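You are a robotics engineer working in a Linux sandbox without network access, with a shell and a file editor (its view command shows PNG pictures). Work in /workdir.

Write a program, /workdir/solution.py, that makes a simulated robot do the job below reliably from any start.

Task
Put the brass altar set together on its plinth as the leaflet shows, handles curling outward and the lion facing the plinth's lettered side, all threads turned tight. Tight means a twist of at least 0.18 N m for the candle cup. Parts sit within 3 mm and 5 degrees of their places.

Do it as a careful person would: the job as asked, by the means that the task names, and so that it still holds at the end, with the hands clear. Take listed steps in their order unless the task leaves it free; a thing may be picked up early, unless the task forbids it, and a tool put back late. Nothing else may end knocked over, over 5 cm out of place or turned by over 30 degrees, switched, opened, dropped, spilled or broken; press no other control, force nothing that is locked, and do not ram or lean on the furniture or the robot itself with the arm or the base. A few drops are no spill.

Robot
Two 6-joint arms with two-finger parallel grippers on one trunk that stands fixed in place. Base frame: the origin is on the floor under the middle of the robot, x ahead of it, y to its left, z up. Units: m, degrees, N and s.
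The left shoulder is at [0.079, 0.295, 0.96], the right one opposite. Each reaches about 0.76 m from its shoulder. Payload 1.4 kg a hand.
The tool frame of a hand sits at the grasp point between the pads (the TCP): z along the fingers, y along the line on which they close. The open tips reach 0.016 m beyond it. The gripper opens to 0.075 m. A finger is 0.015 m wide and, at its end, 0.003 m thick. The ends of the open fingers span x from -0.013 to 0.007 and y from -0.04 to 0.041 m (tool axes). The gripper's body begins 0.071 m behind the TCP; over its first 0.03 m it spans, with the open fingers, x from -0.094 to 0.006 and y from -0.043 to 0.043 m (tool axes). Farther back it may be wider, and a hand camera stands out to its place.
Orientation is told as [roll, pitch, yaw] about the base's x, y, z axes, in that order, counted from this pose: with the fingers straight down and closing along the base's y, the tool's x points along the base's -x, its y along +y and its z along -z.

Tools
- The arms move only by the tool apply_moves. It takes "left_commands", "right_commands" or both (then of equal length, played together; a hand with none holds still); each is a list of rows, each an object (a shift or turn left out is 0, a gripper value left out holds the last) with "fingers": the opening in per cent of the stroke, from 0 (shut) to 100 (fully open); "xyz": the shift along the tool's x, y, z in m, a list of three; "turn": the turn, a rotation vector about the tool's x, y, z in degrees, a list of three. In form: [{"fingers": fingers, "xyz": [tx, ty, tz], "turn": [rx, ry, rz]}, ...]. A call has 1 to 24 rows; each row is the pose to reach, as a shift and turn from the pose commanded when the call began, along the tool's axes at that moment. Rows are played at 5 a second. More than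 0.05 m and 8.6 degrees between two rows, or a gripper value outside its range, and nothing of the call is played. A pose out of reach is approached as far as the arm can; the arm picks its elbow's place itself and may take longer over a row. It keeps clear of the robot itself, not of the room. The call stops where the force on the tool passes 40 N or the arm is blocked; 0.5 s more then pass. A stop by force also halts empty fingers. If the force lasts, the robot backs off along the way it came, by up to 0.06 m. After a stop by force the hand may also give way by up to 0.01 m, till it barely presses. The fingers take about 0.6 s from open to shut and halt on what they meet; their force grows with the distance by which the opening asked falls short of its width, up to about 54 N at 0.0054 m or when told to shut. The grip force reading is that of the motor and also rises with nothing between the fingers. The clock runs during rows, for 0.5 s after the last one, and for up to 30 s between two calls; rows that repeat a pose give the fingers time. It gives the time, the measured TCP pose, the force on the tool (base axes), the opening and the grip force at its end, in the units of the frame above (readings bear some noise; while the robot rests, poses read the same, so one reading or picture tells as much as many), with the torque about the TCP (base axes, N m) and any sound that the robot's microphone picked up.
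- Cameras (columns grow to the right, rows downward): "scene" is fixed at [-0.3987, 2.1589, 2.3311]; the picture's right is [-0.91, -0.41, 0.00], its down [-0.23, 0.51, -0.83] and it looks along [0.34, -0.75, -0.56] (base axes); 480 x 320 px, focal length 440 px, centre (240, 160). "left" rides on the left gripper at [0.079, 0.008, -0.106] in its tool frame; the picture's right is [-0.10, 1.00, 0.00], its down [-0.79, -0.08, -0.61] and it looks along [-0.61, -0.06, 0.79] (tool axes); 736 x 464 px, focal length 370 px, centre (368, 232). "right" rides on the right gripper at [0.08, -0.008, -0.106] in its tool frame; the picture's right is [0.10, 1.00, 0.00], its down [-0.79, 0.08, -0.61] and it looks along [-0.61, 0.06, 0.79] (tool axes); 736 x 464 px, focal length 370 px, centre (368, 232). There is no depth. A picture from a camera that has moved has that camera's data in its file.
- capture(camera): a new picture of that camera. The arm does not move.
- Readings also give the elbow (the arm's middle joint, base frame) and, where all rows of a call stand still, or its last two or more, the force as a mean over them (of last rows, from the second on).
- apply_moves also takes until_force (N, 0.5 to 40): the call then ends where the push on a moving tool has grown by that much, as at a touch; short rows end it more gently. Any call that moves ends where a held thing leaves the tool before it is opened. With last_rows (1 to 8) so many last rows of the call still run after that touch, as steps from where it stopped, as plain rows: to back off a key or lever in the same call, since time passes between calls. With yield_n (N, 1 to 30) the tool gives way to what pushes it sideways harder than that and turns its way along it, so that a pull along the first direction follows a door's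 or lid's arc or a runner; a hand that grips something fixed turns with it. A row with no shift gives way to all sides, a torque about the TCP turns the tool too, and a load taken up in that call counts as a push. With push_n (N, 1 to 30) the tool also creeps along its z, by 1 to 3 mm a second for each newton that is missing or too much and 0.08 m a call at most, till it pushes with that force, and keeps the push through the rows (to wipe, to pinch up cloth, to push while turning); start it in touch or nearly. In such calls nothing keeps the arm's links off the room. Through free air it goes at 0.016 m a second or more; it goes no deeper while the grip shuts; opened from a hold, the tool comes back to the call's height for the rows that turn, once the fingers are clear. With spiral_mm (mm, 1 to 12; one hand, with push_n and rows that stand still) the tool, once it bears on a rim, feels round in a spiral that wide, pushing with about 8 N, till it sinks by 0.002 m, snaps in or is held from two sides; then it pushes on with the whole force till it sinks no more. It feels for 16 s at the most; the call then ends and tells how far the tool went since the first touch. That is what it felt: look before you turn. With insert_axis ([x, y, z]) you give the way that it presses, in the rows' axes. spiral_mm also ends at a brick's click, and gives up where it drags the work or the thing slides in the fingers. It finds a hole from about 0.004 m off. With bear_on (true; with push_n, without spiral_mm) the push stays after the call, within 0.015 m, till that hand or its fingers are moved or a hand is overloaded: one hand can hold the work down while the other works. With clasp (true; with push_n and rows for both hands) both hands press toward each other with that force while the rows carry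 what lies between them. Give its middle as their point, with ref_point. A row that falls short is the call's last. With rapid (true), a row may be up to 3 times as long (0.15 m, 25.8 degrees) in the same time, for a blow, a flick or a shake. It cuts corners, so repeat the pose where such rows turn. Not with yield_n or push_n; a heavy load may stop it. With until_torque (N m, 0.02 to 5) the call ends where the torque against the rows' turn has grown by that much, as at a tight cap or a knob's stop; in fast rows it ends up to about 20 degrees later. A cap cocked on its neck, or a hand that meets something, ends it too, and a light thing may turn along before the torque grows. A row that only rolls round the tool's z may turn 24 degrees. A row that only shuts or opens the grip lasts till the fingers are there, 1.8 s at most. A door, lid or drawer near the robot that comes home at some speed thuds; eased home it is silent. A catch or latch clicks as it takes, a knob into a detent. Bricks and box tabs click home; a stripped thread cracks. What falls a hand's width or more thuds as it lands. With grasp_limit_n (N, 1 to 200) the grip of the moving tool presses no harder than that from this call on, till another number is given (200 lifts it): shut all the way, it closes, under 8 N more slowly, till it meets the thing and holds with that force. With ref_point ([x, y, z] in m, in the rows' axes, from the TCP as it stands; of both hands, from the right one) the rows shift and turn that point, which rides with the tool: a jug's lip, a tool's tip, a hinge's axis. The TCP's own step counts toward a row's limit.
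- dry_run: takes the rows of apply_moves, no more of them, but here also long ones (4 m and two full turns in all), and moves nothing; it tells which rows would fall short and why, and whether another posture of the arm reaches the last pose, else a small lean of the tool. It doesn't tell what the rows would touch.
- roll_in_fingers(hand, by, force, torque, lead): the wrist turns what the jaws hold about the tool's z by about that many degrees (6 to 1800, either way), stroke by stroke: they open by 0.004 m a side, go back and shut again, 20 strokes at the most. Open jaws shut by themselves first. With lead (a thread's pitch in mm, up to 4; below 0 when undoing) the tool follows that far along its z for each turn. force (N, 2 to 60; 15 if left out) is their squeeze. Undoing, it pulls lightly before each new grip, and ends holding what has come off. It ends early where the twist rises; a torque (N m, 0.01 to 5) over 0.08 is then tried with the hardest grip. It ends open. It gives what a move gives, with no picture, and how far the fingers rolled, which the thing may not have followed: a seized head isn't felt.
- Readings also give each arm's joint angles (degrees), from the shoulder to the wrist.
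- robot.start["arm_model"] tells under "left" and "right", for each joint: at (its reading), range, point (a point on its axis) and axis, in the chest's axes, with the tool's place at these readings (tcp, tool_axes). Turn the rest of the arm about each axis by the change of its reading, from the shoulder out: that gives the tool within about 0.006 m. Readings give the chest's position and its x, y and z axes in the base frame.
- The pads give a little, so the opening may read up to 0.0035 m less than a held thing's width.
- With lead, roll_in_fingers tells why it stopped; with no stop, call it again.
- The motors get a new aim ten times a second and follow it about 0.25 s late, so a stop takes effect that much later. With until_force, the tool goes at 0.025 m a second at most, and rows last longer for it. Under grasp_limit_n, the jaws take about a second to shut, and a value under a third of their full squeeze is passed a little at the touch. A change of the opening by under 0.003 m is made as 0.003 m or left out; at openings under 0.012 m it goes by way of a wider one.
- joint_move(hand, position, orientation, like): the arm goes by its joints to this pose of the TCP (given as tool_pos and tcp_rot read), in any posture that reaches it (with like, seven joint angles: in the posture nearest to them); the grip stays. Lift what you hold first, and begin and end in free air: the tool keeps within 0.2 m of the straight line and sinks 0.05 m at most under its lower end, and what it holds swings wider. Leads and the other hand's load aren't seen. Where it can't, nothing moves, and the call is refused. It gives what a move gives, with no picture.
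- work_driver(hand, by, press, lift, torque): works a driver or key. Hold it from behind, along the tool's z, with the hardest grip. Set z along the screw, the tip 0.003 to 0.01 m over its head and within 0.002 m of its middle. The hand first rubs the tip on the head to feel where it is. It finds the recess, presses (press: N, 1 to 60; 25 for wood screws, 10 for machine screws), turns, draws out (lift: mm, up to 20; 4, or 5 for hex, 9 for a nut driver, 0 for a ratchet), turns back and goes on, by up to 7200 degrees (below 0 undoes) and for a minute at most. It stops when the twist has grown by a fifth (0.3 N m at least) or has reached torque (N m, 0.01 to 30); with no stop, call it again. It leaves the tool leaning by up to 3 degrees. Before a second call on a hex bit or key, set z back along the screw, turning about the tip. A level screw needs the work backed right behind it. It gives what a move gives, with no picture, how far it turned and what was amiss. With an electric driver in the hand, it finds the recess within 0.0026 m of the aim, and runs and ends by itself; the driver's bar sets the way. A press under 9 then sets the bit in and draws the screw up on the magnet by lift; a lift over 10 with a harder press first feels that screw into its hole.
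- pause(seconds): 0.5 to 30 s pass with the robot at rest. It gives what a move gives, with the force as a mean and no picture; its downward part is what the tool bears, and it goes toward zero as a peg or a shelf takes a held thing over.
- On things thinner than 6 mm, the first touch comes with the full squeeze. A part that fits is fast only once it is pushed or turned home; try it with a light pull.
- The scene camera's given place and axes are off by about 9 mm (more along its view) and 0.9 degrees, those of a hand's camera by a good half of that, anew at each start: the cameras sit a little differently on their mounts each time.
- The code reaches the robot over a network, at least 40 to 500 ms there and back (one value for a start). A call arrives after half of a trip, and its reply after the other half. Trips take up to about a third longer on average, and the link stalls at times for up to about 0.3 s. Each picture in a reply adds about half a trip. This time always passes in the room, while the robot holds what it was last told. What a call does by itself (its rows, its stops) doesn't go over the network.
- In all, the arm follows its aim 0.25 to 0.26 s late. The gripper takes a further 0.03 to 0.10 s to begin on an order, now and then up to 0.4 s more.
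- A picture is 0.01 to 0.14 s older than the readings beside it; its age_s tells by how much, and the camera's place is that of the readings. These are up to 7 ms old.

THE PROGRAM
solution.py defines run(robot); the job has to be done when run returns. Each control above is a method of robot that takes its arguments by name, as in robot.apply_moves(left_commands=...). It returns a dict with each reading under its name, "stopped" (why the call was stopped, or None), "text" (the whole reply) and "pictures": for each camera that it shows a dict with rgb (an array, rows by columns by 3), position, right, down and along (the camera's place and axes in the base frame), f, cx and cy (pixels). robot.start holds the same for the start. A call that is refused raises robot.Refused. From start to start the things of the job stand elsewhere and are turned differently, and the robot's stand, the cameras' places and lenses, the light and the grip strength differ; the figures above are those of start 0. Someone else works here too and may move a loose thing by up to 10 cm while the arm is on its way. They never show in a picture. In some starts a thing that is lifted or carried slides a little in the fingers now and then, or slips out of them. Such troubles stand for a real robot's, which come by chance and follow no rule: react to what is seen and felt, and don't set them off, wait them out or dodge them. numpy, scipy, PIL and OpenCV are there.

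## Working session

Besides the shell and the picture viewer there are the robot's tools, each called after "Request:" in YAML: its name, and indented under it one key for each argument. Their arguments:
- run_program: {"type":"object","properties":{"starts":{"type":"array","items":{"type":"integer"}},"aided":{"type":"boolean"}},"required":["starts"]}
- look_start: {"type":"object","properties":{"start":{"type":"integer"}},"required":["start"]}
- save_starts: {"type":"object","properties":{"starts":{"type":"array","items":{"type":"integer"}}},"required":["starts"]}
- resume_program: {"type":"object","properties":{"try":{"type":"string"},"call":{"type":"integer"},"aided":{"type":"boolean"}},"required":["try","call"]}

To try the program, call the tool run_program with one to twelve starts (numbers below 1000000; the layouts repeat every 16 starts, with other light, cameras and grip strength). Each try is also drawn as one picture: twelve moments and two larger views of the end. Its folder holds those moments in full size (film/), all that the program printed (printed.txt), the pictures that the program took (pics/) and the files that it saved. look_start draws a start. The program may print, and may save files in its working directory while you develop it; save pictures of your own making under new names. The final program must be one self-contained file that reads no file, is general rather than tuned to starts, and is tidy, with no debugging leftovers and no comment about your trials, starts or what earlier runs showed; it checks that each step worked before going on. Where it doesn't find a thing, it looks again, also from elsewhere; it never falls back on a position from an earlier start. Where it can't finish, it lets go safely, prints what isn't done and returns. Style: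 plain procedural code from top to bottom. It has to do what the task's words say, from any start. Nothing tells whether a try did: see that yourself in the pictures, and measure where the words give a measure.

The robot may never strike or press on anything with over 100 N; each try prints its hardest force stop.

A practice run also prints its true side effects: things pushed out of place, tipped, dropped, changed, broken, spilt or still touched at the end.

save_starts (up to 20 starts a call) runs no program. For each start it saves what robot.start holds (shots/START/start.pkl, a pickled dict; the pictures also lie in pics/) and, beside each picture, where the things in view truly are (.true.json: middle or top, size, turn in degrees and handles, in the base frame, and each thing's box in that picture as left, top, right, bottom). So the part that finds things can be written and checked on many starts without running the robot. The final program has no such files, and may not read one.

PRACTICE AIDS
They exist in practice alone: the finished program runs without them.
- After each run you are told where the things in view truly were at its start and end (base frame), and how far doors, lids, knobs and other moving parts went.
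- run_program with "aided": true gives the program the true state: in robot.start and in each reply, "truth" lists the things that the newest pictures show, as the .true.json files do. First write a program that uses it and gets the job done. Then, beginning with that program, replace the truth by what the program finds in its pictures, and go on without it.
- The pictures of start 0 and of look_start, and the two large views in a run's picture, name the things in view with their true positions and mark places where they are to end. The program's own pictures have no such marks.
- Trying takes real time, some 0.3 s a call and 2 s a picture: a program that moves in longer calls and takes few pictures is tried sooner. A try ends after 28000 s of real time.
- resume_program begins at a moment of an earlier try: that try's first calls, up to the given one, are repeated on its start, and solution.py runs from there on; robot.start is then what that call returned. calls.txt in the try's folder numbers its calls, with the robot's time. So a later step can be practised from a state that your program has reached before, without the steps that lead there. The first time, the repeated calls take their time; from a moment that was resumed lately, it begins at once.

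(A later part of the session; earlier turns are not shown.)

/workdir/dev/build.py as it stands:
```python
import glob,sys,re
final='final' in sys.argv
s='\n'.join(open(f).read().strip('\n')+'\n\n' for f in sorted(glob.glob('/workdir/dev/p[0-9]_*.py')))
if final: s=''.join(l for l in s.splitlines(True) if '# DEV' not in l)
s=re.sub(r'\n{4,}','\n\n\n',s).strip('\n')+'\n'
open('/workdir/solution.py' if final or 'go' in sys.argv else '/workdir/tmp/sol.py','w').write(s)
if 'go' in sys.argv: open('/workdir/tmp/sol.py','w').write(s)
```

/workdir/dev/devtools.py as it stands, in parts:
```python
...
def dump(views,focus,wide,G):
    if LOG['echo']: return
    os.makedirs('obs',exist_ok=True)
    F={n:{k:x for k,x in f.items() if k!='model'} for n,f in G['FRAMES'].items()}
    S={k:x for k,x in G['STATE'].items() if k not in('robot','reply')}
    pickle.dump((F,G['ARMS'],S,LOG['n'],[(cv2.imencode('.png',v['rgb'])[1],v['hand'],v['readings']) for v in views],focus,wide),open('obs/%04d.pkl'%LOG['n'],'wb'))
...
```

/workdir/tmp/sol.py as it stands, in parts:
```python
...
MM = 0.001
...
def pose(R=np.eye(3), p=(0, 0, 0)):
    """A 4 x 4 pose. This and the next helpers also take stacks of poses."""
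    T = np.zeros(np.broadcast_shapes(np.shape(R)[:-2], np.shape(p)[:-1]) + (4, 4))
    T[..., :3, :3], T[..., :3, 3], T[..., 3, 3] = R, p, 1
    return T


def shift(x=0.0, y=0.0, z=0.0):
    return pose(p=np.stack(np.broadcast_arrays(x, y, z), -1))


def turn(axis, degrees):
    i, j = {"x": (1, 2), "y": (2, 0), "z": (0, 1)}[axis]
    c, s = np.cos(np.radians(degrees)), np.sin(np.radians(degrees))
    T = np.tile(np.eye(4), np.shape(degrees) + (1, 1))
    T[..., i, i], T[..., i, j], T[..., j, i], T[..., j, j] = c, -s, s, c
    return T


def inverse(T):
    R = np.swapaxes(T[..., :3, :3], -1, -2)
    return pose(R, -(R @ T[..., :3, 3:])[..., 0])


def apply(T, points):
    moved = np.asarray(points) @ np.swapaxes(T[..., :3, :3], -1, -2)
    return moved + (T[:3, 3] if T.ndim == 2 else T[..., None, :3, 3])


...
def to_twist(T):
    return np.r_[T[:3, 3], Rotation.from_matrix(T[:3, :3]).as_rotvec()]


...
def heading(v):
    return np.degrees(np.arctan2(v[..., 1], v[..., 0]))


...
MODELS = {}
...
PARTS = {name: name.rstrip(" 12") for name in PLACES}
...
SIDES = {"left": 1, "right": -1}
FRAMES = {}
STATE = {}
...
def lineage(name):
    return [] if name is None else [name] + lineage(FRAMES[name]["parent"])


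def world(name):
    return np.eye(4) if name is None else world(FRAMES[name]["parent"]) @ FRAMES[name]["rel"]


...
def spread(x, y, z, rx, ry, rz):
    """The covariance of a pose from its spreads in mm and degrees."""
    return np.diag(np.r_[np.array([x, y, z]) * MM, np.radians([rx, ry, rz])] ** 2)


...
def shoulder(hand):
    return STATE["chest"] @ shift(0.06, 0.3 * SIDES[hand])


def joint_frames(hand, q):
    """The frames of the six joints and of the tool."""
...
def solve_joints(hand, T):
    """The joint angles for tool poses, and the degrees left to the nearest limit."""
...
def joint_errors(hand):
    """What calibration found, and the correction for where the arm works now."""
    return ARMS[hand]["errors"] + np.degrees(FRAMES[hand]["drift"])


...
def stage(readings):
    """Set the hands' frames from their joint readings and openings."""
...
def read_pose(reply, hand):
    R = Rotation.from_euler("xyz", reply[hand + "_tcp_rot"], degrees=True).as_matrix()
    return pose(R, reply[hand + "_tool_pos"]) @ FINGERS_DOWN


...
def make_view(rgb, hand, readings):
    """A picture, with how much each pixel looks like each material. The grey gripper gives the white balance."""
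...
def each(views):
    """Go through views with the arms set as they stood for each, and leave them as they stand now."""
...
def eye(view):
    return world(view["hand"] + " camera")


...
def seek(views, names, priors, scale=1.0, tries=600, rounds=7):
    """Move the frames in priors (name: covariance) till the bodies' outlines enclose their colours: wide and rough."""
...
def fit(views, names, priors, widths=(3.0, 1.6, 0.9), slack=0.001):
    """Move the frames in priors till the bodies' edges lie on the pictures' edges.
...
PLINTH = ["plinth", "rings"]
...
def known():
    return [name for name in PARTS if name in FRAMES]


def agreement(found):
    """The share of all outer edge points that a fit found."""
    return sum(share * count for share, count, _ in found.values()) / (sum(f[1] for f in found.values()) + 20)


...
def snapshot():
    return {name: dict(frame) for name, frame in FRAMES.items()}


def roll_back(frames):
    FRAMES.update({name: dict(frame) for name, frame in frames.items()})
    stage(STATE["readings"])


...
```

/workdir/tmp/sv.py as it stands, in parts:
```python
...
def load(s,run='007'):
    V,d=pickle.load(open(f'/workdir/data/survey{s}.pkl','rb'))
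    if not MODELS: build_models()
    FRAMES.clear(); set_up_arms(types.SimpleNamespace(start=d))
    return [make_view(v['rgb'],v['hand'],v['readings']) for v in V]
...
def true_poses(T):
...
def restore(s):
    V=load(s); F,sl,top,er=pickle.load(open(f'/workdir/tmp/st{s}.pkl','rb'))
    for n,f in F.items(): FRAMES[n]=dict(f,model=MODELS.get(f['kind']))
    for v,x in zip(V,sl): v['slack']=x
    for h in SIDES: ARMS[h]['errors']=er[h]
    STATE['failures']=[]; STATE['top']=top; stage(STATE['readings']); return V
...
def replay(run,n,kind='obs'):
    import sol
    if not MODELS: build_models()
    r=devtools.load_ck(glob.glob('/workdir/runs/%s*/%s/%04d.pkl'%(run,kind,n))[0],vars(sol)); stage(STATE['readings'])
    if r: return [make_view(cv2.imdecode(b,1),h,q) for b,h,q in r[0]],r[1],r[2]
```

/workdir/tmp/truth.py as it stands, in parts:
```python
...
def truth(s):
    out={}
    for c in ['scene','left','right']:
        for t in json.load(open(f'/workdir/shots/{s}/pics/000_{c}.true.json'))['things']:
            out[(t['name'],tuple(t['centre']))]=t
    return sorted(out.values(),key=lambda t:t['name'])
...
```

```bash
cd /workdir; cat tmp/truth.py; cat tmp/all1.sh; cat > tmp/t9.py <<'E'
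# true tool pose vs read pose for survey views
from sv import *
import sol
def rigid(s):
    P=true_poses(truth(s)); A=[p for k,p in P if k=='plinth'][0]; X=A@inverse(world('plinth')); a=[];b=[]
    for n in known():
        k=PARTS[n]; c=MODELS[k]['centre']; W=apply(X@world(n),c)
        p=min([apply(p,c) for kk,p in P if kk==k],key=lambda p:np.linalg.norm(p-W))
        if np.linalg.norm(p-W)<0.015: a.append(apply(world(n),c)); b.append(p)
    a=np.array(a);b=np.array(b); ang=np.degrees(np.angle(np.sum(((b-b.mean(0))@[1,1j,0])*np.conj((a-a.mean(0))@[1,1j,0]))))
    X=shift(*b.mean(0))@turn('z',ang)@shift(*-a.mean(0)); sc=np.linalg.norm(b-b.mean(0))/np.linalg.norm(a-a.mean(0))
    return X,sc,np.abs(apply(X,a)-b).max()
def campose(v,names):
    h=v['hand']; c=h+' camera'; S=snapshot(); pr={c:spread(15,15,15,3,3,3)}; FRAMES[c]['drift']=np.zeros(6); m=FRAMES[c]['rel']
    for _ in each([v]): pass
    f=fit([v],names,pr,(2.5,1.6,1,1))
    for w in each([v]): E=eye(v)
    roll_back(S); return E@inverse(m),agreement(f),sum(x[1] for x in f.values())
if __name__=='__main__':
  out={}
  for s in map(int,sys.argv[1:]):
    V=restore(s); X,sc,res=rigid(s); print('start',s,'X',X[:3,3]*1e3,heading(X[:,0]).round(2),'scale %.4f res %.1f'%(sc,res*1e3),*[joint_errors(h) for h in SIDES]); out[s]=[]
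    for v in V:
        T,a,n=campose(v,known()+PLINTH); T=X@T; h=v['hand']; q=v['readings'][h][0]; raw=joint_frames(h,q)[-1]
        e=inverse(raw)@T
        out[s].append((h,q,T,a,n))
        if len(sys.argv)<5: print(' ',h[0],q.round(0),'%.2f'%a,n,'dp',(T-raw)[:3,3]*1e3,'drot',np.degrees(Rotation.from_matrix(T[:3,:3]@raw[:3,:3].T).as_rotvec()),'dq',solve_joints(h,T)[0]-q)
  pickle.dump(out,open('tmp/true_tools.pkl','wb'))
E
python3 tmp/t9.py 2 9 4
```

```text
import json,glob,pickle
def truth(s):
    out={}
    for c in ['scene','left','right']:
        for t in json.load(open(f'/workdir/shots/{s}/pics/000_{c}.true.json'))['things']:
            out[(t['name'],tuple(t['centre']))]=t
    return sorted(out.values(),key=lambda t:t['name'])
if __name__=='__main__':
  for s in range(16):
    d=pickle.load(open(f'/workdir/shots/{s}/start.pkl','rb'))
    print('== start',s,'L',d['left_tool_pos'],'R',d['right_tool_pos'],'chest',d['chest position'],'scene',d['pictures']['scene']['position'],d['pictures']['scene']['rgb'].shape,d['pictures']['left']['f'],d['pictures']['right']['f'], 'head' in d['text'])
    print('  '+'; '.join(f"{t['name'].split()[-1] if t['name']!='copper ash cup' else 'ash'} {t['centre'][0]:.3f},{t['centre'][1]:.3f},{t['centre'][2]:.3f} y{t['yaw']:.0f} t{t['tilt']}" for t in truth(s)))
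cd /workdir
(python3 tmp/t1.py 0 1 2 3 4 5 6 7 > tmp/o1.txt 2>&1 &  sleep 2; python3 tmp/t1.py 8 9 10 11 12 13 14 15 > tmp/o2.txt 2>&1; wait); cat tmp/o1.txt tmp/o2.txt | cut -c1-260
start 2 X [13.36  2.79  1.57] -3.35 scale 0.9984 res 1.2 [-4.17  0.04  2.11  6.04 -0.97  0.61] [ 2.86 -0.34  0.85 -1.13 -0.76  2.01]
  l [-40.   1.  99.  80.  90. -30.] 0.80 397 dp [  4.88 -22.92   1.75] drot [-5.69  5.52  1.83] dq [ 3.34  4.88 -3.95  6.89 -1.36  5.09]
  l [-28.  12.  87.  61.  83. -17.] 0.90 438 dp [ -0.03 -15.98 -11.23] drot [-4.82  6.9   1.  ] dq [ 1.73  6.15 -6.15  7.98 -0.31  2.97]
  l [ 9.  5. 95. 58. 93.  8.] 0.88 825 dp [ -3.61   4.8  -12.64] drot [0.13 8.44 1.04] dq [-1.25  6.81 -6.    7.57 -1.08  0.12]
  l [ 13.  -9. 109.  80.  91.  13.] 0.83 236 dp [0.06 5.43 0.49] drot [0.84 7.93 1.66] dq [-2.18  6.77 -4.3   5.47 -0.75 -0.56]
  l [48. 12. 86. 80. 91. 38.] 0.78 402 dp [ 9.36 23.74 -2.3 ] drot [5.46 6.45 1.45] dq [-4.57  5.28 -4.6   7.71 -0.73 -3.14]
  l [ 39.  22.  73.  66. 101.  27.] 0.89 1078 dp [  5.04  23.29 -13.26] drot [4.4  7.5  1.03] dq [-3.51  6.43 -7.17  9.   -1.65 -2.15]
  r [-40.   1.  99.  81.  90. -30.] 0.84 331 dp [-1.37  0.14 -1.16] drot [ 0.65 -1.31 -2.48] dq [-1.33 -0.59  0.67 -0.66 -1.34  1.16]
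  r [-28.  12.  87.  60.  84. -17.] 0.85 320 dp [-3.02  0.89  0.8 ] drot [ 1.33 -1.15 -2.22] dq [-0.8  -1.2   1.41 -0.84 -1.08  1.96]
  r [ 8.  5. 95. 58. 93.  8.] 0.88 771 dp [-2.97  2.21  0.37] drot [ 1.64 -0.46 -1.78] dq [-0.24 -1.17  1.3  -0.73 -0.86  2.02]
  r [ 12.  -9. 108.  80.  90.  13.] 0.83 547 dp [-2.05  1.16 -0.85] drot [ 0.68 -0.71 -2.58] dq [-0.43 -1.26  1.13 -0.71 -0.48  2.16]
  r [49. 12. 86. 80. 91. 39.] 0.86 692 dp [-3.46  1.15 -1.41] drot [ 0.72 -0.02 -2.43] dq [ 0.15 -1.12  1.66 -1.08 -0.36  2.6 ]
  r [ 37.  22.  73.  66. 100.  26.] 0.92 1049 dp [-3.25  0.77 -1.03] drot [ 1.44  0.03 -2.03] dq [-0.03 -1.27  2.07 -1.27 -0.42  2.31]
start 9 X [ 0.17 -1.31  3.07] 0.42 scale 0.9974 res 1.7 [ 1.69 -0.19  1.01 -1.12  3.26 -0.02] [ 0.8   0.42  0.47  0.62  2.47 -0.36]
  l [-40.   1.  99.  80.  90. -30.] 0.85 446 dp [-4.67  1.58  0.77] drot [ 2.63  1.71 -1.41] dq [ 1.2  -1.02  1.15 -0.46  3.12 -0.21]
  l [-28.  12.  87.  60.  83. -17.] 0.88 343 dp [-4.07  1.47 -0.27] drot [2.86 1.47 0.16] dq [ 1.06 -0.69  0.89 -0.23  3.44 -0.02]
  l [ 8.  5. 95. 58. 93.  8.] 0.93 750 dp [-1.81 -0.54  0.16] drot [ 3.01 -0.8  -0.15] dq [ 1.77 -0.65  0.82 -0.44  3.48  0.35]
  l [ 13.  -9. 108.  80.  90.  13.] 0.92 648 dp [-0.11  3.25 -1.11] drot [ 3.13 -1.3  -1.09] dq [ 1.86 -0.65  0.65 -0.5   3.36  0.72]
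  l [48. 12. 86. 80. 91. 38.] 0.91 733 dp [ 1.6   0.29 -1.93] drot [ 1.92 -2.77 -1.29] dq [ 1.58 -0.06  0.2  -0.49  3.35  0.19]
  l [ 39.  22.  73.  65. 101.  28.] 0.94 975 dp [ 0.06 -1.28  0.86] drot [ 2.14 -2.23 -0.25] dq [ 1.46 -0.18  0.3  -0.46  3.29  0.12]
  r [-40.   1.  98.  80.  90. -30.] 0.83 223 dp [-1.95  0.73  0.9 ] drot [-0.6   2.53  1.64] dq [ 1.33  0.83 -0.59  1.34  2.08 -0.27]
  r [-28.  11.  88.  60.  83. -17.] 0.89 412 dp [-2.97  2.22 -2.27] drot [-1.44  2.41  0.68] dq [ 1.23  0.57 -0.45  1.39  2.43 -0.31]
  r [ 9.  5. 95. 58. 93.  8.] 0.90 761 dp [-2.35 -0.83 -2.14] drot [-2.68  1.21  0.74] dq [ 1.17  0.91 -0.76  1.43  2.44 -0.48]
  r [ 13.  -9. 108.  80.  91.  13.] 0.83 425 dp [-0.92 -5.01 -0.42] drot [-2.71  0.7   1.39] dq [ 0.88  0.74 -0.34  0.89  2.47 -0.49]
  r [49. 12. 86. 80. 91. 38.] 0.89 768 dp [ 1.48 -4.57 -1.98] drot [-2.79 -1.24  1.63] dq [ 0.85  0.77 -0.56  1.06  2.75 -0.83]
  r [ 39.  22.  74.  65. 100.  27.] 0.95 1063 dp [-0.26 -3.17 -1.94] drot [-3.19 -0.33  0.7 ] dq [ 0.8   1.15 -1.28  1.73  2.58 -0.78]
start 4 X [-0.98 -0.62  2.59] 0.97 scale 0.9985 res 1.1 [ 0.96  0.42  0.29 -1.11  0.14 -0.1 ] [-1.2   0.31  0.26  1.23 -0.66 -1.67]
  l [-40.   1.  99.  79.  90. -30.] 0.84 549 dp [-1.86  2.61 -1.59] drot [-0.2  -0.61 -0.  ] dq [-0.99 -0.26  0.53 -0.6  -0.56 -0.99]
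  l [-29.  12.  87.  61.  83. -18.] 0.87 301 dp [-3.06  1.23  0.13] drot [-0.1  -0.48  0.09] dq [-0.57 -0.82  1.03 -0.55 -0.47 -0.34]
  l [ 9.  5. 95. 58. 93.  8.] 0.92 775 dp [-2.51 -0.73  0.02] drot [ 0.16 -0.54 -0.24] dq [ 0.31 -0.99  1.17 -0.69  0.26 -0.02]
  l [ 13.  -9. 108.  80.  90.  13.] 0.89 776 dp [-1.86  0.21 -0.54] drot [ 0.15 -0.79  0.01] dq [ 0.28 -1.07  0.89 -0.55  0.32  0.29]
  l [49. 12. 85. 80. 91. 38.] 0.89 689 dp [-2.6  -1.19 -2.21] drot [ 0.28 -0.72 -0.24] dq [ 0.87 -0.45  0.96 -0.76  0.75  0.61]
  l [ 38.  23.  73.  65. 100.  27.] 0.91 887 dp [-1.72 -0.19 -1.33] drot [ 0.29 -0.47 -0.05] dq [ 0.4  -0.55  1.12 -0.73  0.61  0.17]
  r [-40.   1.  98.  80.  90. -29.] 0.87 311 dp [0.87 3.97 1.76] drot [1.74 0.52 1.41] dq [ 0.35  0.89 -1.14  1.78 -0.99 -1.08]
  r [-28.  11.  88.  60.  83. -17.] 0.90 419 dp [-1.51  2.35 -0.84] drot [0.84 1.38 1.63] dq [ 0.09  1.07 -1.41  2.12 -0.62 -1.42]
  r [ 9.  5. 94. 59. 93.  8.] 0.86 690 dp [-2.05 -0.34 -1.69] drot [-0.21  2.05  1.78] dq [-0.15  1.42 -1.54  2.11 -0.77 -1.78]
  r [ 13.  -9. 109.  80.  90.  13.] 0.84 519 dp [-1.66 -1.85  1.45] drot [0.17 1.72 1.26] dq [-0.5   1.1  -0.94  1.48 -0.52 -1.77]
  r [49. 12. 86. 80. 91. 39.] 0.83 810 dp [-0.53 -4.48 -0.52] drot [-1.02  1.55  1.53] dq [-0.54  0.97 -0.8   1.59 -0.5  -2.06]
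  r [ 39.  22.  73.  65. 100.  27.] 0.87 848 dp [-0.08 -5.84 -2.76] drot [-1.52  1.86  1.4 ] dq [-0.69  1.41 -1.69  2.34 -0.62 -2.03]
```

```bash
cd /workdir; python3 tmp/t9.py 0 1 2 3 4 5 6 7 8 9 10 11 12 13 14 15 | cut -c1-200; cat > tmp/t10.py <<'E'
from sv import *
from scipy.optimize import least_squares
D=pickle.load(open('tmp/true_tools.pkl','rb'))
for s,rows in D.items():
    restore(s)
    for h in SIDES:
        R=[r for r in rows if r[0]==h and r[3]>0.7]
        def res(x,base):
            o=[]
            for _,q,T,a,n in R:
                M=shift(*x[6:9]*MM*base)@joint_frames(h,q+x[:6])[-1]
                e=to_twist(inverse(M@shift(0.08,0,-0.106))@T@shift(0.08,0,-0.106)); o+=list(e*[1e3,1e3,1e3,200,200,200])
            return np.r_[o,x[:6]/30,x[6:]/100]
        a=least_squares(res,np.zeros(9),args=(0,)); b=least_squares(res,np.zeros(9),args=(1,))
        print(s,h[0],len(R),'rms %.1f -> %.1f'%(np.sqrt(np.mean(a.fun[:-9]**2)),np.sqrt(np.mean(b.fun[:-9]**2))),b.x[:6].round(1),b.x[6:].round(0))
E
python3 tmp/t10.py
```

```text
start 0 X [-0.53  1.25  2.27] -1.85 scale 0.9982 res 1.0 [-1.23  0.28  0.56  2.05  1.19 -2.02] [ 1.5   0.14 -0.01 -1.81 -0.43 -0.3 ]
start 1 X [-16.59   0.98  -7.69] 0.84 scale 0.9982 res 1.1 [ 1.2  -0.01 -2.49 -2.33  1.21  2.01] [-1.69 -0.34 -1.75 -0.43 -0.69  2.22]
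start 2 X [13.36  2.79  1.57] -3.35 scale 0.9984 res 1.2 [-4.17  0.04  2.11  6.04 -0.97  0.61] [ 2.86 -0.34  0.85 -1.13 -0.76  2.01]
start 3 X [-4.51  0.54 -2.53] -0.32 scale 0.9985 res 0.9 [-0.52 -0.11 -0.37  0.19  0.7   4.77] [-0.31  0.13 -1.    0.28 -0.04  6.35]
start 4 X [-0.98 -0.62  2.59] 0.97 scale 0.9985 res 1.1 [ 0.96  0.42  0.29 -1.11  0.14 -0.1 ] [-1.2   0.31  0.26  1.23 -0.66 -1.67]
start 5 X [-1.86 -1.46  1.71] -0.47 scale 0.9995 res 0.9 [ 0.45 -0.02  0.38 -0.03  2.26 -1.65] [ 1.26  0.26  0.2  -0.87  1.98  4.52]
start 6 X [ 2.58 -2.45  3.5 ] 1.23 scale 0.9990 res 1.0 [ 1.72  0.29  0.55 -1.04  1.21 -2.2 ] [-0.42  0.14  0.94  1.65  1.75  0.44]
start 7 X [16.47  3.13  5.77] 0.49 scale 0.9987 res 1.1 [ 0.74  0.27  1.78  1.96 -0.9  -0.88] [-0.37  0.2   2.35  2.77  0.86 -2.16]
start 8 X [2.45 2.67 1.13] -1.49 scale 0.9990 res 1.6 [-1.    0.03  1.04  1.95  0.54 -0.9 ] [ 1.79 -0.19  0.15 -0.88  0.93 -0.28]
start 9 X [ 0.17 -1.31  3.07] 0.42 scale 0.9974 res 1.7 [ 1.69 -0.19  1.01 -1.12  3.26 -0.02] [ 0.8   0.42  0.47  0.62  2.47 -0.36]
start 10 X [9.33 2.1  0.45] 1.26 scale 0.9992 res 1.0 [-0.31  0.2   0.19  0.82 -4.33  0.75] [-1.18 -0.74  1.66  2.88  1.36  0.41]
start 11 X [2.24 2.9  0.45] -1.22 scale 0.9990 res 0.9 [-0.87 -0.15  0.84  1.89  1.23  4.7 ] [ 1.22 -0.08 -0.06 -0.27  0.95  0.94]
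start 12 X [ 2.17 -2.59  0.8 ] 1.89 scale 0.9994 res 0.9 [ 1.08  0.18 -0.11 -1.34 -2.02 -1.62] [-1.88 -0.08  1.04  2.41  0.67  4.83]
start 13 X [-10.08  -6.02   2.91] 2.81 scale 0.9985 res 0.8 [ 3.34  0.87 -0.92 -4.75  1.32 -2.42] [-2.61  0.66  0.15  1.25  0.06  0.89]
start 14 X [-7.79 -0.52  0.86] 0.21 scale 0.9983 res 0.8 [ 0.71  0.23 -0.17 -1.67  0.41 -4.4 ] [ 0.26  0.34 -0.43 -0.87  1.16 -0.8 ]
start 15 X [3.45 0.96 2.85] -0.5 scale 0.9981 res 1.0 [-0.69  0.27  0.81  0.99 -1.19 -3.03] [ 0.43  0.1   0.56  0.11  0.28 -0.34]
0 l 6 rms 2.1 -> 0.4 [ 0.4  0.3 -0.9  3.5  1.2 -2.2] [ 9. -2. -4.]
0 r 6 rms 2.6 -> 0.8 [-0.4  0.2 -0.2 -1.8 -0.3 -0.4] [-11.   0.   2.]
1 l 6 rms 4.9 -> 0.5 [ 0.5  0.3 -4.1 -1.1  1.3  2.2] [-22.   3. -13.]
1 r 6 rms 3.4 -> 1.3 [-0.9  0.9 -8.6  5.2 -0.7  2.1] [-14.   1. -31.]
2 l 6 rms 7.0 -> 0.7 [-0.9  0.2 -2.3 10.3 -0.9  0.5] [ 31.  -2. -17.]
2 r 6 rms 1.2 -> 0.7 [-0.3  0.  -2.6  2.  -0.7  2.2] [ -4.  -1. -12.]
3 l 6 rms 1.0 -> 0.6 [ 0.2 -0.1  0.1 -0.2  0.8  5.2] [-3.  2. -1.]
3 r 6 rms 1.8 -> 0.8 [ 0.   0.7 -3.6  2.5  0.2  7. ] [ -6.  -4. -12.]
4 l 6 rms 1.4 -> 0.8 [ 0.   0.3 -0.  -0.6  0.2 -0.1] [-5.  0. -0.]
4 r 6 rms 1.1 -> 0.6 [-0.3  0.4 -0.7  2.1 -0.6 -1.7] [ 4.  1. -2.]
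5 l 6 rms 0.9 -> 0.5 [ 0.7 -0.   0.1  0.2  2.3 -1.8] [ 0. -3.  0.]
5 r 6 rms 1.2 -> 0.9 [ 0.6  0.1 -1.2  0.7  2.   4.4] [-4. -0. -6.]
6 l 6 rms 1.2 -> 0.6 [ 0.4  0.3  0.  -0.5  1.2 -2.4] [-4. -2.  1.]
6 r 6 rms 2.1 -> 0.7 [ 0.5 -0.1  1.7  1.1  1.7  0.2] [9. 1. 5.]
7 l 6 rms 3.2 -> 0.7 [ 0.2  0.3 -0.7  4.5 -0.9 -1. ] [14.  3. -5.]
7 r 6 rms 4.7 -> 1.0 [ 0.   0.2 -0.4  5.6  0.9 -2.3] [20.  4. -7.]
8 l 6 rms 2.5 -> 0.6 [ 0.3 -0.  -1.5  4.5  0.5 -1. ] [ 11.  -0. -10.]
8 r 5 rms 1.4 -> 0.6 [ 0.1  0.  -2.8  1.8  0.9 -0.5] [ -6.   3. -11.]
9 l 6 rms 0.9 -> 0.4 [ 1.  -0.3  1.  -1.1  3.3 -0.3] [-2. -3.  3.]
9 r 6 rms 0.8 -> 0.5 [ 1.   0.2  1.3 -0.1  2.5 -0.6] [2. 1. 5.]
10 l 6 rms 1.5 -> 0.7 [-1.2  0.2 -0.2  1.3 -4.2  1.1] [ 3.  5. -2.]
10 r 6 rms 3.6 -> 0.7 [ 0.5 -0.2 -3.6  7.6  1.5  0.8] [ 16.   1. -20.]
11 l 6 rms 2.0 -> 0.4 [ 0.5 -0.2  0.5  2.3  1.2  4.9] [ 9.  2. -2.]
11 r 6 rms 1.3 -> 0.7 [-0.1  0.3 -3.4  2.7  1.   0.9] [ -5.   2. -12.]
12 l 6 rms 1.9 -> 0.6 [-0.8  0.3 -1.7  0.1 -2.  -1.7] [-8. -1. -6.]
12 r 6 rms 3.1 -> 1.6 [-0.1  0.5 -5.4  8.4  0.9  4.8] [ 12.   2. -24.]
13 l 6 rms 5.7 -> 0.9 [ 0.   0.9 -2.3 -3.5  1.3 -2.9] [-25.  -7.  -3.]
13 r 6 rms 1.5 -> 1.0 [-0.3  0.4 -0.3  1.9  0.   0.4] [ 5.  1. -1.]
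14 l 6 rms 2.0 -> 0.5 [ 0.2  0.1 -0.1 -1.6  0.4 -4.7] [-9. -2.  0.]
14 r 5 rms 1.7 -> 0.7 [ 0.   0.5 -2.7  1.2  1.1 -1.3] [-7.  3. -9.]
15 l 6 rms 1.7 -> 0.8 [-0.3  0.1  0.2  1.7 -1.2 -3.2] [ 7. -1. -1.]
15 r 6 rms 0.9 -> 0.8 [-0.2  0.1  0.   0.6  0.3 -0.4] [1. 1. 0.]
```

```bash
cd /workdir; cat > tmp/t11.py <<'E'
from t9 import *
import json
run=sys.argv[1]; rows=[]
ns=sorted(int(os.path.basename(f)[:4]) for f in glob.glob('/workdir/runs/%s*/obs/*.pkl'%run))
s=int(run.split('start')[1])
replay(run,28,'ck'); X,sc,res=rigid(s); print(X[:3,3],res)
def add(v,n,names):
    h=v['hand']; c=h+' camera'; S=snapshot(); pr={c:spread(15,15,15,3,3,3)}; FRAMES[c]['drift']=np.zeros(6); m=FRAMES[c]['rel']
    for k in (1,.4): seek([v],names,pr,k)
    f=fit([v],names,pr,(4,2.5,1.6,1,1)); T=X@eye(v)@inverse(m); roll_back(S)
    a,cnt=agreement(f),sum(x[1] for x in f.values())
    rows.append((h,v['readings'][h][0],T,a,cnt,n))
for n in ns:
    V,focus,w=replay(run,n)
    names=[m for m in known() if lineage(m)[-1]=='table' and (m!=focus or n<70)]+PLINTH
    for v in V: add(v,n,names)
if s==2:
    V,focus,w=replay(run,65); start=pickle.load(open('shots/2/start.pkl','rb')); p=start['pictures']['left']
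    cam=lambda p:pose(Rotation.from_matrix(np.array([p['right'],p['down'],p['along']]).T).as_matrix(),p['position'])
    M=inverse(read_pose(start,'left'))@cam(p)
    for k,f in enumerate(sorted(glob.glob('runs/023_start2/pics/*_left.json'))):
        q=solve_joints('left',cam(json.load(open(f)))@inverse(M))[0]
        rd={**STATE['readings'],'left':(q,0.0728)}; STATE['readings']=rd; stage(rd)
        add(make_view(cv2.imread(f[:-4]+'png')[:,:,::-1].copy(),'left',rd),1000+k,known()+PLINTH)
pickle.dump(rows,open('tmp/rows%d.pkl'%s,'wb'))
E
python3 tmp/t11.py 019_start2; cat > tmp/t12.py <<'E'
from sv import *
from scipy.optimize import least_squares
s=int(sys.argv[1]); restore(s)
rows=[r+(0,) for r in pickle.load(open('tmp/true_tools.pkl','rb'))[s]]+pickle.load(open('tmp/rows%d.pkl'%s,'rb'))
for h in SIDES:
    R=[r for r in rows if r[0]==h and r[3]>0.72 and r[4]>250]
    def res(x):
        o=[]
        for _,q,T,a,n,k in R:
            M=shift(*x[6:9]*MM)@joint_frames(h,q+x[:6])[-1]@shift(0.08,0,-0.106); C=T@shift(0.08,0,-0.106)
            o+=list((C-M)[:3,3]*1e3)+list(200*Rotation.from_matrix(C[:3,:3]@M[:3,:3].T).as_rotvec())
        return np.r_[o,x[:6]/30,x[6:]/100]
    b=least_squares(res,np.zeros(9),loss='soft_l1'); print(h,b.x)
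    for r,e in zip(R,b.fun[:-9].reshape(-1,6)): print('  ',r[5],r[1].round(0),'%.2f'%r[3],r[4],e[:3].round(1),(e[3:]/200*57.3).round(1))
E
python3 tmp/t12.py 2
```

```text
[0.01 0.   0.  ] 0.00100576912932282
left [-1.    0.72 -0.29  8.53 -0.97  0.16 28.46  1.39 -5.29]
   0 [-40.   1.  99.  80.  90. -30.] 0.80 397 [ 1.7 -5.4 -0.2] [ 0.9 -0.6  0.6]
   0 [-28.  12.  87.  61.  83. -17.] 0.90 438 [ 2.6 -4.5 -0.3] [ 0.3 -0.5  0.1]
   0 [ 9.  5. 95. 58. 93.  8.] 0.88 825 [ 0.8 -4.4 -1.7] [-0.2 -0.6  0.2]
   0 [48. 12. 86. 80. 91. 38.] 0.78 402 [ 1.2 -3.  -2.2] [-0.5 -0.3  0.3]
   0 [ 39.  22.  73.  66. 101.  27.] 0.89 1078 [ 1.1 -2.5 -1.4] [-0.4 -0.1  0.1]
   33 [ -7.  27.  99.  12.  69. -29.] 0.90 738 [ 1.7 -2.2  2.1] [ 0.2 -0.3  0.2]
   35 [ -5.  32.  98.   7.  70. -28.] 0.87 721 [ 1.6 -2.8  1.9] [ 0.2 -0.5  0.2]
   44 [ -4.  34.  94.  11.  71. -26.] 0.85 417 [ 0.9 -1.3  0. ] [0.1 0.1 0.1]
   48 [ 37.  32.  89.  14. 103.  15.] 0.81 445 [ 1.2 -0.2 -2. ] [-0.3  0.3 -0.4]
   52 [ 36.  33.  90.  10. 104.  15.] 0.80 473 [ 0.4 -0.6 -1.7] [-0.2  0.3 -0.5]
   56 [ 36.  34.  92.   8. 104.  15.] 0.87 512 [ 1.2 -0.8 -1.1] [-0.2 -0.1 -0.3]
   61 [ 38.  24.  97.  12. 105.  17.] 0.85 773 [ 0.7 -0.1 -3. ] [-0.2  0.  -0.2]
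   65 [22. 56. 59. 17. 94.  2.] 0.86 659 [-1.4 -0.   0.6] [ 0.  -0.2 -0.2]
   67 [22. 64. 49. 17. 93.  2.] 0.83 602 [-1.7  0.8  0.7] [-0.3  0.1 -0.4]
   109 [22. 57. 58. 16. 93.  2.] 0.82 498 [-1.3  1.6  0.7] [-0.1 -0.2 -0.1]
   111 [22. 65. 49. 18. 93.  2.] 0.80 401 [0.1 2.9 2.4] [-0.1  0.  -0.5]
   151 [ 14.  58.  63.   6.  65. -24.] 0.78 299 [-1.9 -1.   0.3] [ 0.   0.1 -0.2]
   153 [ 15.  66.  53.   7.  65. -24.] 0.82 272 [-2.2  1.5  1.4] [ 0.1  0.2 -0.2]
   167 [ 14.  59.  61.   7.  65. -24.] 0.81 278 [ 3.6 -0.6  0.6] [ 0.2  0.3 -0.7]
   170 [ 16.  65.  54.   6.  66. -23.] 0.80 272 [-0.5  1.8  1. ] [ 0.   0.1 -0.4]
   184 [ 15.  59.  62.   6.  65. -24.] 0.79 281 [ 6.5  0.8 -0.6] [ 0.   0.5 -1.1]
   216 [21. 60. 60.  3. 82. -8.] 0.79 365 [-2.1  0.5 -0.2] [ 0.   0.1 -0.4]
   218 [22. 69. 46.  6. 82. -8.] 0.78 343 [-4.8  6.2 -3.2] [ 0.3  0.9 -0.6]
   250 [ 16.  60.  67. -11.  63. -18.] 0.77 333 [-2.  -0.1 -1.5] [-0.   0.5 -0.3]
   252 [ 18.  67.  58. -10.  65. -17.] 0.79 322 [0.2 0.5 1.9] [ 0.1  0.3 -0.4]
   259 [ 19.  72.  44.  -0.  66. -16.] 0.78 402 [-4.7  4.2  1.9] [ 0.1  0.2 -0.7]
   277 [ 19.  17. 118. -16.  54. -25.] 0.76 400 [0.1 3.  1.5] [ 0.2  0.  -0.3]
   315 [ 29.  43.  60.  36.  47. -49.] 0.75 324 [ 1.3  2.2 -1.6] [ 0.7  0.6 -0.2]
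   319 [ 29.  44.  62.  34.  48. -50.] 0.80 355 [-0.5  2.4  0.6] [0.4 0.1 0.3]
   325 [ 29.  45.  66.  30.  47. -51.] 0.86 408 [-0.4  1.5  0.4] [ 0.5 -0.2 -0.1]
   330 [ 24.  40.  66.  39.  45. -57.] 0.83 376 [-0.6  0.   0.6] [ 0.4  0.1 -0. ]
   350 [-0. 36. 93. 38. 33. 12.] 0.75 344 [-1.4 -2.7  1.3] [ 0.6 -0.8  0.2]
   352 [ 4. 36. 99. 26. 33. 20.] 0.75 283 [ 0.7 -1.4 -0. ] [ 0.2 -0.3  0.1]
   362 [  6.  37. 101.  19.  34.  25.] 0.81 431 [ 0.8 -1.2  1.3] [ 0.2 -0.4  0. ]
   366 [ 21.  41.  64.  51.  52. -65.] 0.83 583 [-0.9  1.1  1.9] [ 0.6 -0.2  0.2]
   369 [ 21.  43.  64.  49.  52. -65.] 0.84 636 [-1.2 -1.5 -0.5] [ 0.5 -0.  -0. ]
   376 [ 20.  42.  67.  46.  52. -65.] 0.82 685 [0.3 1.  1. ] [ 0.4 -0.1  0.2]
   379 [ 20.  42.  66.  47.  52. -65.] 0.85 654 [-0.2  0.3  0.1] [ 0.5 -0.1  0. ]
   382 [ 20.  42.  66.  47.  53. -65.] 0.82 670 [0.1 0.4 0.1] [ 0.4 -0.1  0.1]
   392 [ 21.  42.  70.  43.  53. -65.] 0.82 789 [-0.   0.9  0.7] [ 0.4 -0.2  0.2]
   397 [ 17.  39.  66.  53.  52. -70.] 0.83 724 [-0.1 -1.1  0.1] [ 0.5 -0.1 -0. ]
   403 [-22.  12. 129.  -4.  66. -32.] 0.81 474 [ 2.1 -2.   1.1] [ 0.2 -0.1  0.1]
   405 [-19.  17. 130. -10.  68. -30.] 0.81 485 [ 1.  -2.5  2. ] [ 0.1 -0.   0.3]
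   415 [-18.  19. 126.  -7.  69. -29.] 0.77 527 [ 1.  -2.7  1. ] [0.  0.2 0.1]
   419 [ 38.  31.  73.  34. 112.  29.] 0.88 550 [-0.8 -2.3 -1. ] [-0.3  0.1 -0.3]
   422 [ 38.  33.  75.  30. 113.  29.] 0.90 590 [-0.  -2.3 -1.6] [-0.3 -0.  -0.4]
   426 [ 38.  34.  77.  28. 114.  29.] 0.87 747 [ 0.4 -1.5 -1.7] [-0.3 -0.1 -0.3]
   431 [ 41.  26.  78.  35. 115.  32.] 0.87 527 [ 1.2 -1.3 -3. ] [-0.  -0.2 -0.1]
   448 [ 44.  17. 120. -11.  87. -63.] 0.79 545 [ 1.1  0.5 -2.1] [-0.  -0.1  0. ]
   451 [ 44.  17. 120. -11.  87. -63.] 0.81 520 [ 0.6  1.1 -2.3] [-0.1 -0.1  0.1]
   519 [ 38.   5. 128.  -5.  84. -67.] 0.78 584 [ 0.  -0.5 -2.2] [-0.1 -0.2  0.1]
   525 [ 38.   5. 128.  -5.  84. -67.] 0.78 587 [ 0.1 -0.8 -2.3] [-0.1 -0.3 -0. ]
   530 [ 38.   5. 128.  -5.  84. -67.] 0.79 596 [ 0.  -0.9 -2.2] [-0.1 -0.4 -0. ]
   592 [ 43.  32.  97.  14.  61. -43.] 0.81 510 [ 0.8 -1.6  1. ] [ 0.4  0.3 -0.2]
   594 [ 45.  36.  96.   9.  63. -40.] 0.82 507 [2.4 0.3 1.4] [0.3 0.3 0.1]
   601 [ 47.  39.  92.  12.  64. -38.] 0.77 417 [ 1.7  0.4 -0.4] [ 0.6  0.3 -0. ]
   1000 [22. 58. 57. 17. 93.  2.] 0.84 660 [-1.6  1.3 -0.5] [-0.  -0.  -0.1]
   1001 [22. 59. 54. 17. 93.  2.] 0.85 656 [-1.5  2.4  0.5] [-0.  -0.2 -0. ]
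   1002 [22. 61. 52. 18. 93.  2.] 0.84 649 [-2.7  1.1  0.6] [ 0.  -0.2 -0.2]
   1003 [22. 64. 48. 19. 93.  2.] 0.86 606 [-4.7  2.   0.3] [-0.  -0.1 -0.2]
   1004 [22. 66. 45. 20. 93.  2.] 0.84 583 [-6.1  3.   0. ] [-0.  -0.1 -0.1]
   1005 [22. 69. 43. 21. 93.  2.] 0.84 578 [-8.9  3.1 -1.2] [ 0.  -0.  -0.2]
   1006 [22. 71. 38. 22. 93.  2.] 0.85 576 [-14.    5.   -0.3] [ 0.  -0.2 -0.3]
   1007 [22. 74. 37. 23. 93.  2.] 0.81 568 [-16.6   7.3   0.2] [-0.  -0.2 -0.2]
right [-0.4  -0.16  0.56 -0.7  -0.61  1.87 -3.42 -0.58  0.02]
   0 [-40.   1.  99.  81.  90. -30.] 0.84 331 [ 0.1 -0.8  0.1] [ 0.4 -0.7 -0.2]
   0 [-28.  12.  87.  60.  84. -17.] 0.85 320 [-0.6  1.4  1.2] [ 0.3 -0.5 -0.3]
   0 [ 8.  5. 95. 58. 93.  8.] 0.88 771 [-0.6  1.2  1.3] [ 0.3 -0.3  0.1]
   0 [ 12.  -9. 108.  80.  90.  13.] 0.83 547 [-0.3  0.2  0.3] [-0.  -0.6 -0.3]
   0 [49. 12. 86. 80. 91. 39.] 0.86 692 [-1.2  0.  -0.5] [ 0.  -0.3 -0.2]
   0 [ 37.  22.  73.  66. 100.  26.] 0.92 1049 [-1.2  0.4 -0.2] [ 0.1 -0.2 -0.1]
   48 [ 24.  30. 135. -39.  62. -80.] 0.88 577 [ 2.4 -1.4  0.8] [-0.2  0.2 -0.2]
   52 [ 24.  30. 135. -39.  62. -80.] 0.87 568 [ 2.  -1.9  0.2] [-0.2 -0.1 -0.1]
   56 [ 24.  30. 135. -39.  62. -80.] 0.85 537 [ 2.1 -1.7  0.3] [-0.2 -0.1 -0.1]
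   61 [ 24.  30. 135. -39.  62. -80.] 0.84 754 [ 2.1 -1.7  0.2] [-0.2 -0.1 -0.1]
   263 [ 56.  21. 120. -12. 127. -67.] 0.87 623 [-0.2  0.1 -1.9] [-0.  -0.3  0.4]
   268 [ 56.  21. 120. -12. 127. -67.] 0.83 597 [ 0.9  0.3 -0.7] [-0.1 -0.   0.4]
   272 [ 55.  21. 121. -12. 127. -67.] 0.84 517 [-1.2  0.9 -0.6] [-0.2 -0.3  0.2]
   277 [ 55.  21. 121. -12. 127. -67.] 0.86 556 [0.2 0.6 0.3] [-0.2 -0.   0.3]
   281 [ 38.  29. 105.  33. 107.  46.] 0.85 635 [-0.2  0.3 -0.7] [ 0.1 -0.4  0.1]
   283 [ 36.  34. 105.  28. 106.  45.] 0.84 558 [-0.6  0.4 -0.9] [ 0.  -0.4  0.1]
   291 [ 35.  36. 104.  29. 106.  43.] 0.86 583 [-0.1  0.  -0.7] [ 0.1 -0.1  0.1]
   293 [-0. 35. 97. 39. 53. 42.] 0.82 636 [-0.3 -0.2  0.8] [-0.2 -0.5 -0.5]
   315 [ 14.  18. 132. -26.  66.  73.] 0.79 611 [-0.3  1.4  0.7] [ 0.1 -0.3  0. ]
   319 [ 14.  18. 132. -26.  66.  73.] 0.84 566 [0.  1.  1.5] [ 0.1 -0.1  0.2]
   325 [ 14.  18. 132. -26.  66.  72.] 0.84 557 [0.2 1.9 2.2] [0. 0. 0.]
   330 [ 14.  18. 132. -26.  66.  72.] 0.85 547 [0.3 0.4 1. ] [ 0.2 -0.1  0.2]
   336 [ 46.  33. 105.  15.  80. -20.] 0.77 409 [-0.2 -0.7  0.9] [-0.3  0.1 -0.1]
   338 [ 47.  39. 102.  11.  80. -19.] 0.78 338 [-0.9 -0.8  0.9] [-0.5  0.1 -0.2]
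   344 [ 48.  40.  99.  13.  80. -18.] 0.75 318 [-0.1 -1.  -1. ] [-0.5  0.1 -0.1]
   346 [34. 39. 93.  0. 55.  2.] 0.73 515 [ 0.2 -1.  -0.2] [-0.6  0.3 -0.1]
   366 [ 60.  51.  79.  12. 141. -47.] 0.77 340 [ 0.6 -1.3 -2.6] [-0.2 -0.2 -0. ]
   369 [ 60.  51.  79.  12. 141. -47.] 0.73 322 [ 0.9 -1.  -1.5] [-0.3 -0.  -0. ]
   376 [ 60.  51.  79.  12. 141. -47.] 0.75 308 [ 0.9 -0.5 -1.5] [-0.3  0.1  0.1]
   379 [ 60.  51.  79.  12. 141. -47.] 0.75 319 [ 0.5 -0.6 -2.1] [-0.3 -0.   0.2]
   382 [ 60.  51.  79.  12. 141. -47.] 0.75 322 [ 0.5 -0.3 -1.7] [-0.3  0.1  0.1]
   392 [ 60.  51.  79.  12. 141. -47.] 0.74 311 [ 0.3 -0.2 -1.9] [-0.4 -0.1  0.1]
   397 [ 60.  51.  79.  12. 141. -47.] 0.74 319 [ 0.2 -0.2 -1.8] [-0.3 -0.   0.1]
   419 [ 8. 51. 58. 53. 33. 20.] 0.79 655 [-0.1  1.1  1.1] [-0.3  0.1 -0. ]
   422 [ 8. 51. 58. 53. 33. 20.] 0.81 652 [-1.   1.4  0.5] [-0.3 -0.1 -0.1]
   426 [ 8. 50. 58. 53. 33. 20.] 0.80 654 [-0.5  0.8  0. ] [-0.2 -0.1  0.1]
   431 [ 8. 51. 58. 53. 33. 20.] 0.82 652 [-0.8  1.1  0.1] [-0.2 -0.2  0. ]
   501 [ 45.  16. 121.  21. 125.  53.] 0.82 896 [-0.2  0.7  0.5] [ 0.3 -0.2  0.1]
   503 [ 41.  23. 120.  14. 124.  49.] 0.82 783 [ 0.2 -0.   0.8] [ 0.2 -0.2  0.2]
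   512 [ 40.  23. 119.  15. 122.  47.] 0.82 910 [-0.4 -1.1 -0.5] [ 0.1 -0.   0.1]
   519 [24. 34. 99.  8. 96.  5.] 0.76 545 [-0.7  0.4  0.2] [-0.   0.1  0.1]
   525 [ 24.  35. 100.   5.  96.   5.] 0.77 543 [-0.2  0.9  1.3] [0.  0.1 0.1]
   530 [ 24.  24. 107.   9.  96.   5.] 0.79 720 [ 0.6 -1.3 -0. ] [ 0.1 -0.1  0. ]
```

```bash
cd /workdir; cat > tmp/t13.py <<'E'
from sv import *
s=2; restore(s)
rows=[r+(0,) for r in pickle.load(open('tmp/true_tools.pkl','rb'))[s]]+pickle.load(open('tmp/rows%d.pkl'%s,'rb'))
R=[r for r in rows if r[0]=='left' and r[3]>0.72 and r[4]>250]
for h,q,T,a,n,k in sorted(R,key=lambda r:r[1][2]):
    t=solve_joints(h,T)[0]; raw=joint_frames(h,q)[-1]; sh=shoulder(h)[:3,3]
    F=joint_frames(h,q); w=lambda T:apply(T,[-0.044,0,-0.1663])
    print(k,q.round(0),'true',t.round(0),'dq',(t-q).round(1),'dp',((T-raw)[:3,3]*1e3).round(0))
E
python3 tmp/t13.py | awk 'NR<=24 || NR%3==0'
```

```text
1007 [22. 74. 37. 23. 93.  2.] true [20. 80. 26. 36. 91.  1.] dq [ -2.2   6.5 -10.7  13.1  -1.8  -0.9] dp [-15.  28. -30.]
1006 [22. 71. 38. 22. 93.  2.] true [20. 81. 22. 38. 91.  1.] dq [ -2.1   9.5 -16.6  16.   -1.8  -0.9] dp [-11.  25. -32.]
1005 [22. 69. 43. 21. 93.  2.] true [20. 82. 18. 41. 91.  1.] dq [ -2.1  13.7 -24.9  20.2  -1.7  -0.9] dp [ -7.  23. -32.]
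259 [ 19.  72.  44.  -0.  66. -16.] true [ 17.  88.  14.  24.  63. -17.] dq [ -2.2  15.9 -30.6  24.4  -2.4  -1.1] dp [  3.  21. -36.]
1004 [22. 66. 45. 20. 93.  2.] true [20. 80. 21. 40. 91.  1.] dq [ -2.2  13.3 -24.3  19.8  -1.8  -0.9] dp [ -3.  23. -31.]
218 [22. 69. 46.  6. 82. -8.] true [20. 86. 14. 31. 80. -9.] dq [ -2.5  17.6 -32.6  25.1  -2.6  -1.2] dp [  1.  24. -42.]
1003 [22. 64. 48. 19. 93.  2.] true [20. 77. 26. 38. 91.  1.] dq [ -2.1  12.4 -22.3  18.8  -1.8  -0.9] dp [ -2.  22. -31.]
111 [22. 65. 49. 18. 93.  2.] true [20. 83. 14. 43. 91.  1.] dq [ -2.4  18.3 -34.9  25.5  -2.2  -1.2] dp [  3.  22. -29.]
67 [22. 64. 49. 17. 93.  2.] true [20. 80. 19. 40. 91.  1.] dq [ -2.2  16.2 -30.1  22.9  -2.2  -0.8] dp [  1.  20. -31.]
1002 [22. 61. 52. 18. 93.  2.] true [20. 72. 32. 35. 91.  1.] dq [ -2.1  11.3 -20.   17.5  -1.8  -0.9] dp [  0.  21. -31.]
153 [ 15.  66.  53.   7.  65. -24.] true [ 13.  79.  28.  29.  64. -24.] dq [ -1.9  13.5 -25.1  21.2  -1.7  -0.7] dp [  2.  18. -32.]
1001 [22. 59. 54. 17. 93.  2.] true [20. 70. 35. 34. 92.  1.] dq [ -2.3  10.8 -18.9  16.9  -1.8  -0.9] dp [  2.  22. -31.]
170 [ 16.  65.  54.   6.  66. -23.] true [ 14.  78.  30.  27.  64. -24.] dq [ -2.   13.2 -24.5  20.8  -2.   -0.9] dp [  3.  18. -32.]
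1000 [22. 58. 57. 17. 93.  2.] true [20. 68. 39. 33. 92.  1.] dq [ -2.2  10.2 -17.5  16.1  -1.8  -0.9] dp [  2.  21. -32.]
252 [ 18.  67.  58. -10.  65. -17.] true [ 16.  79.  35.  10.  63. -18.] dq [ -2.   12.1 -22.8  20.4  -2.2  -0.7] dp [ 10.  17. -37.]
109 [22. 57. 58. 16. 93.  2.] true [20. 67. 42. 32. 91.  1.] dq [ -2.3   9.7 -16.6  15.6  -1.9  -0.8] dp [  2.  21. -30.]
65 [22. 56. 59. 17. 94.  2.] true [20. 66. 42. 32. 92.  2.] dq [ -2.1   9.7 -16.5  15.6  -1.7  -0.9] dp [  2.  19. -30.]
315 [ 29.  43.  60.  36.  47. -49.] true [ 26.  55.  42.  55.  45. -52.] dq [ -2.8  11.3 -18.1  18.4  -1.6  -2.5] dp [  9.  23. -28.]
216 [21. 60. 60.  3. 82. -8.] true [19. 69. 44. 19. 80. -9.] dq [ -2.1   9.6 -16.5  16.2  -2.   -0.8] dp [  4.  19. -36.]
167 [ 14.  59.  61.   7.  65. -24.] true [ 12.  72.  37.  27.  63. -25.] dq [ -1.8  13.1 -23.8  20.5  -1.9  -1.1] dp [  6.  14. -33.]
184 [ 15.  59.  62.   6.  65. -24.] true [ 13.  73.  36.  28.  63. -25.] dq [ -2.   14.2 -25.7  21.7  -2.5  -1.5] dp [  9.  15. -34.]
319 [ 29.  44.  62.  34.  48. -50.] true [ 26.  53.  47.  50.  46. -52.] dq [ -2.7   9.2 -14.7  16.   -1.4  -1.8] dp [  8.  23. -25.]
151 [ 14.  58.  63.   6.  65. -24.] true [ 12.  68.  46.  23.  63. -25.] dq [ -1.6   9.7 -16.8  16.5  -1.5  -0.5] dp [  2.  15. -32.]
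366 [ 21.  41.  64.  51.  52. -65.] true [ 19.  50.  50.  66.  52. -66.] dq [ -2.2   9.1 -14.1  14.9  -0.6  -1.3] dp [  1.  20. -16.]
397 [ 17.  39.  66.  53.  52. -70.] true [ 15.  49.  52.  68.  51. -71.] dq [ -1.8   9.4 -14.1  14.4  -0.7  -1. ] dp [ -0.  15. -18.]
382 [ 20.  42.  66.  47.  53. -65.] true [ 18.  51.  52.  62.  52. -67.] dq [ -2.2   9.3 -14.2  14.9  -0.8  -1.4] dp [  1.  19. -19.]
392 [ 21.  42.  70.  43.  53. -65.] true [ 19.  51.  57.  58.  52. -66.] dq [ -2.2   8.6 -13.2  14.4  -0.8  -1.3] dp [  1.  19. -18.]
422 [ 38.  33.  75.  30. 113.  29.] true [ 35.  39.  67.  40. 110.  27.] dq [-3.   6.6 -8.1  9.6 -2.5 -1.8] dp [  8.  22. -29.]
0 [48. 12. 86. 80. 91. 38.] true [44. 17. 82. 87. 90. 35.] dq [-4.6  5.3 -4.6  7.7 -0.7 -3.1] dp [ 9. 24. -2.]
52 [ 36.  33.  90.  10. 104.  15.] true [ 33.  40.  82.  21. 101.  13.] dq [-3.1  6.3 -7.9 10.2 -2.8 -1.8] dp [  8.  22. -31.]
350 [-0. 36. 93. 38. 33. 12.] true [-1. 42. 84. 49. 33. 13.] dq [-0.8  6.  -8.9 10.5 -0.3  0.9] dp [ 7.  5. -2.]
594 [ 45.  36.  96.   9.  63. -40.] true [ 41.  42.  88.  22.  61. -43.] dq [-3.8  5.9 -8.5 13.3 -2.3 -2.6] dp [ 13.  28. -24.]
35 [ -5.  32.  98.   7.  70. -28.] true [ -5.  38.  89.  18.  70. -27.] dq [-0.4  6.6 -9.3 10.8 -0.4  0.8] dp [ -0.   2. -24.]
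0 [-40.   1.  99.  80.  90. -30.] true [-37.   6.  95.  87.  89. -25.] dq [ 3.3  4.9 -3.9  6.9 -1.4  5.1] dp [  5. -23.   2.]
448 [ 44.  17. 120. -11.  87. -63.] true [ 40.  22. 115.  -2.  84. -66.] dq [-4.2  5.5 -5.1  8.6 -3.2 -2.2] dp [ 15.  23. -37.]
525 [ 38.   5. 128.  -5.  84. -67.] true [ 34.  11. 123.   2.  81. -69.] dq [-4.   6.1 -4.6  7.4 -2.9 -2.1] dp [ 11.  20. -36.]
403 [-22.  12. 129.  -4.  66. -32.] true [-21.  19. 123.   5.  67. -30.] dq [ 1.1  6.4 -6.7  8.3  0.3  2.1] dp [  1.  -8. -23.]
```

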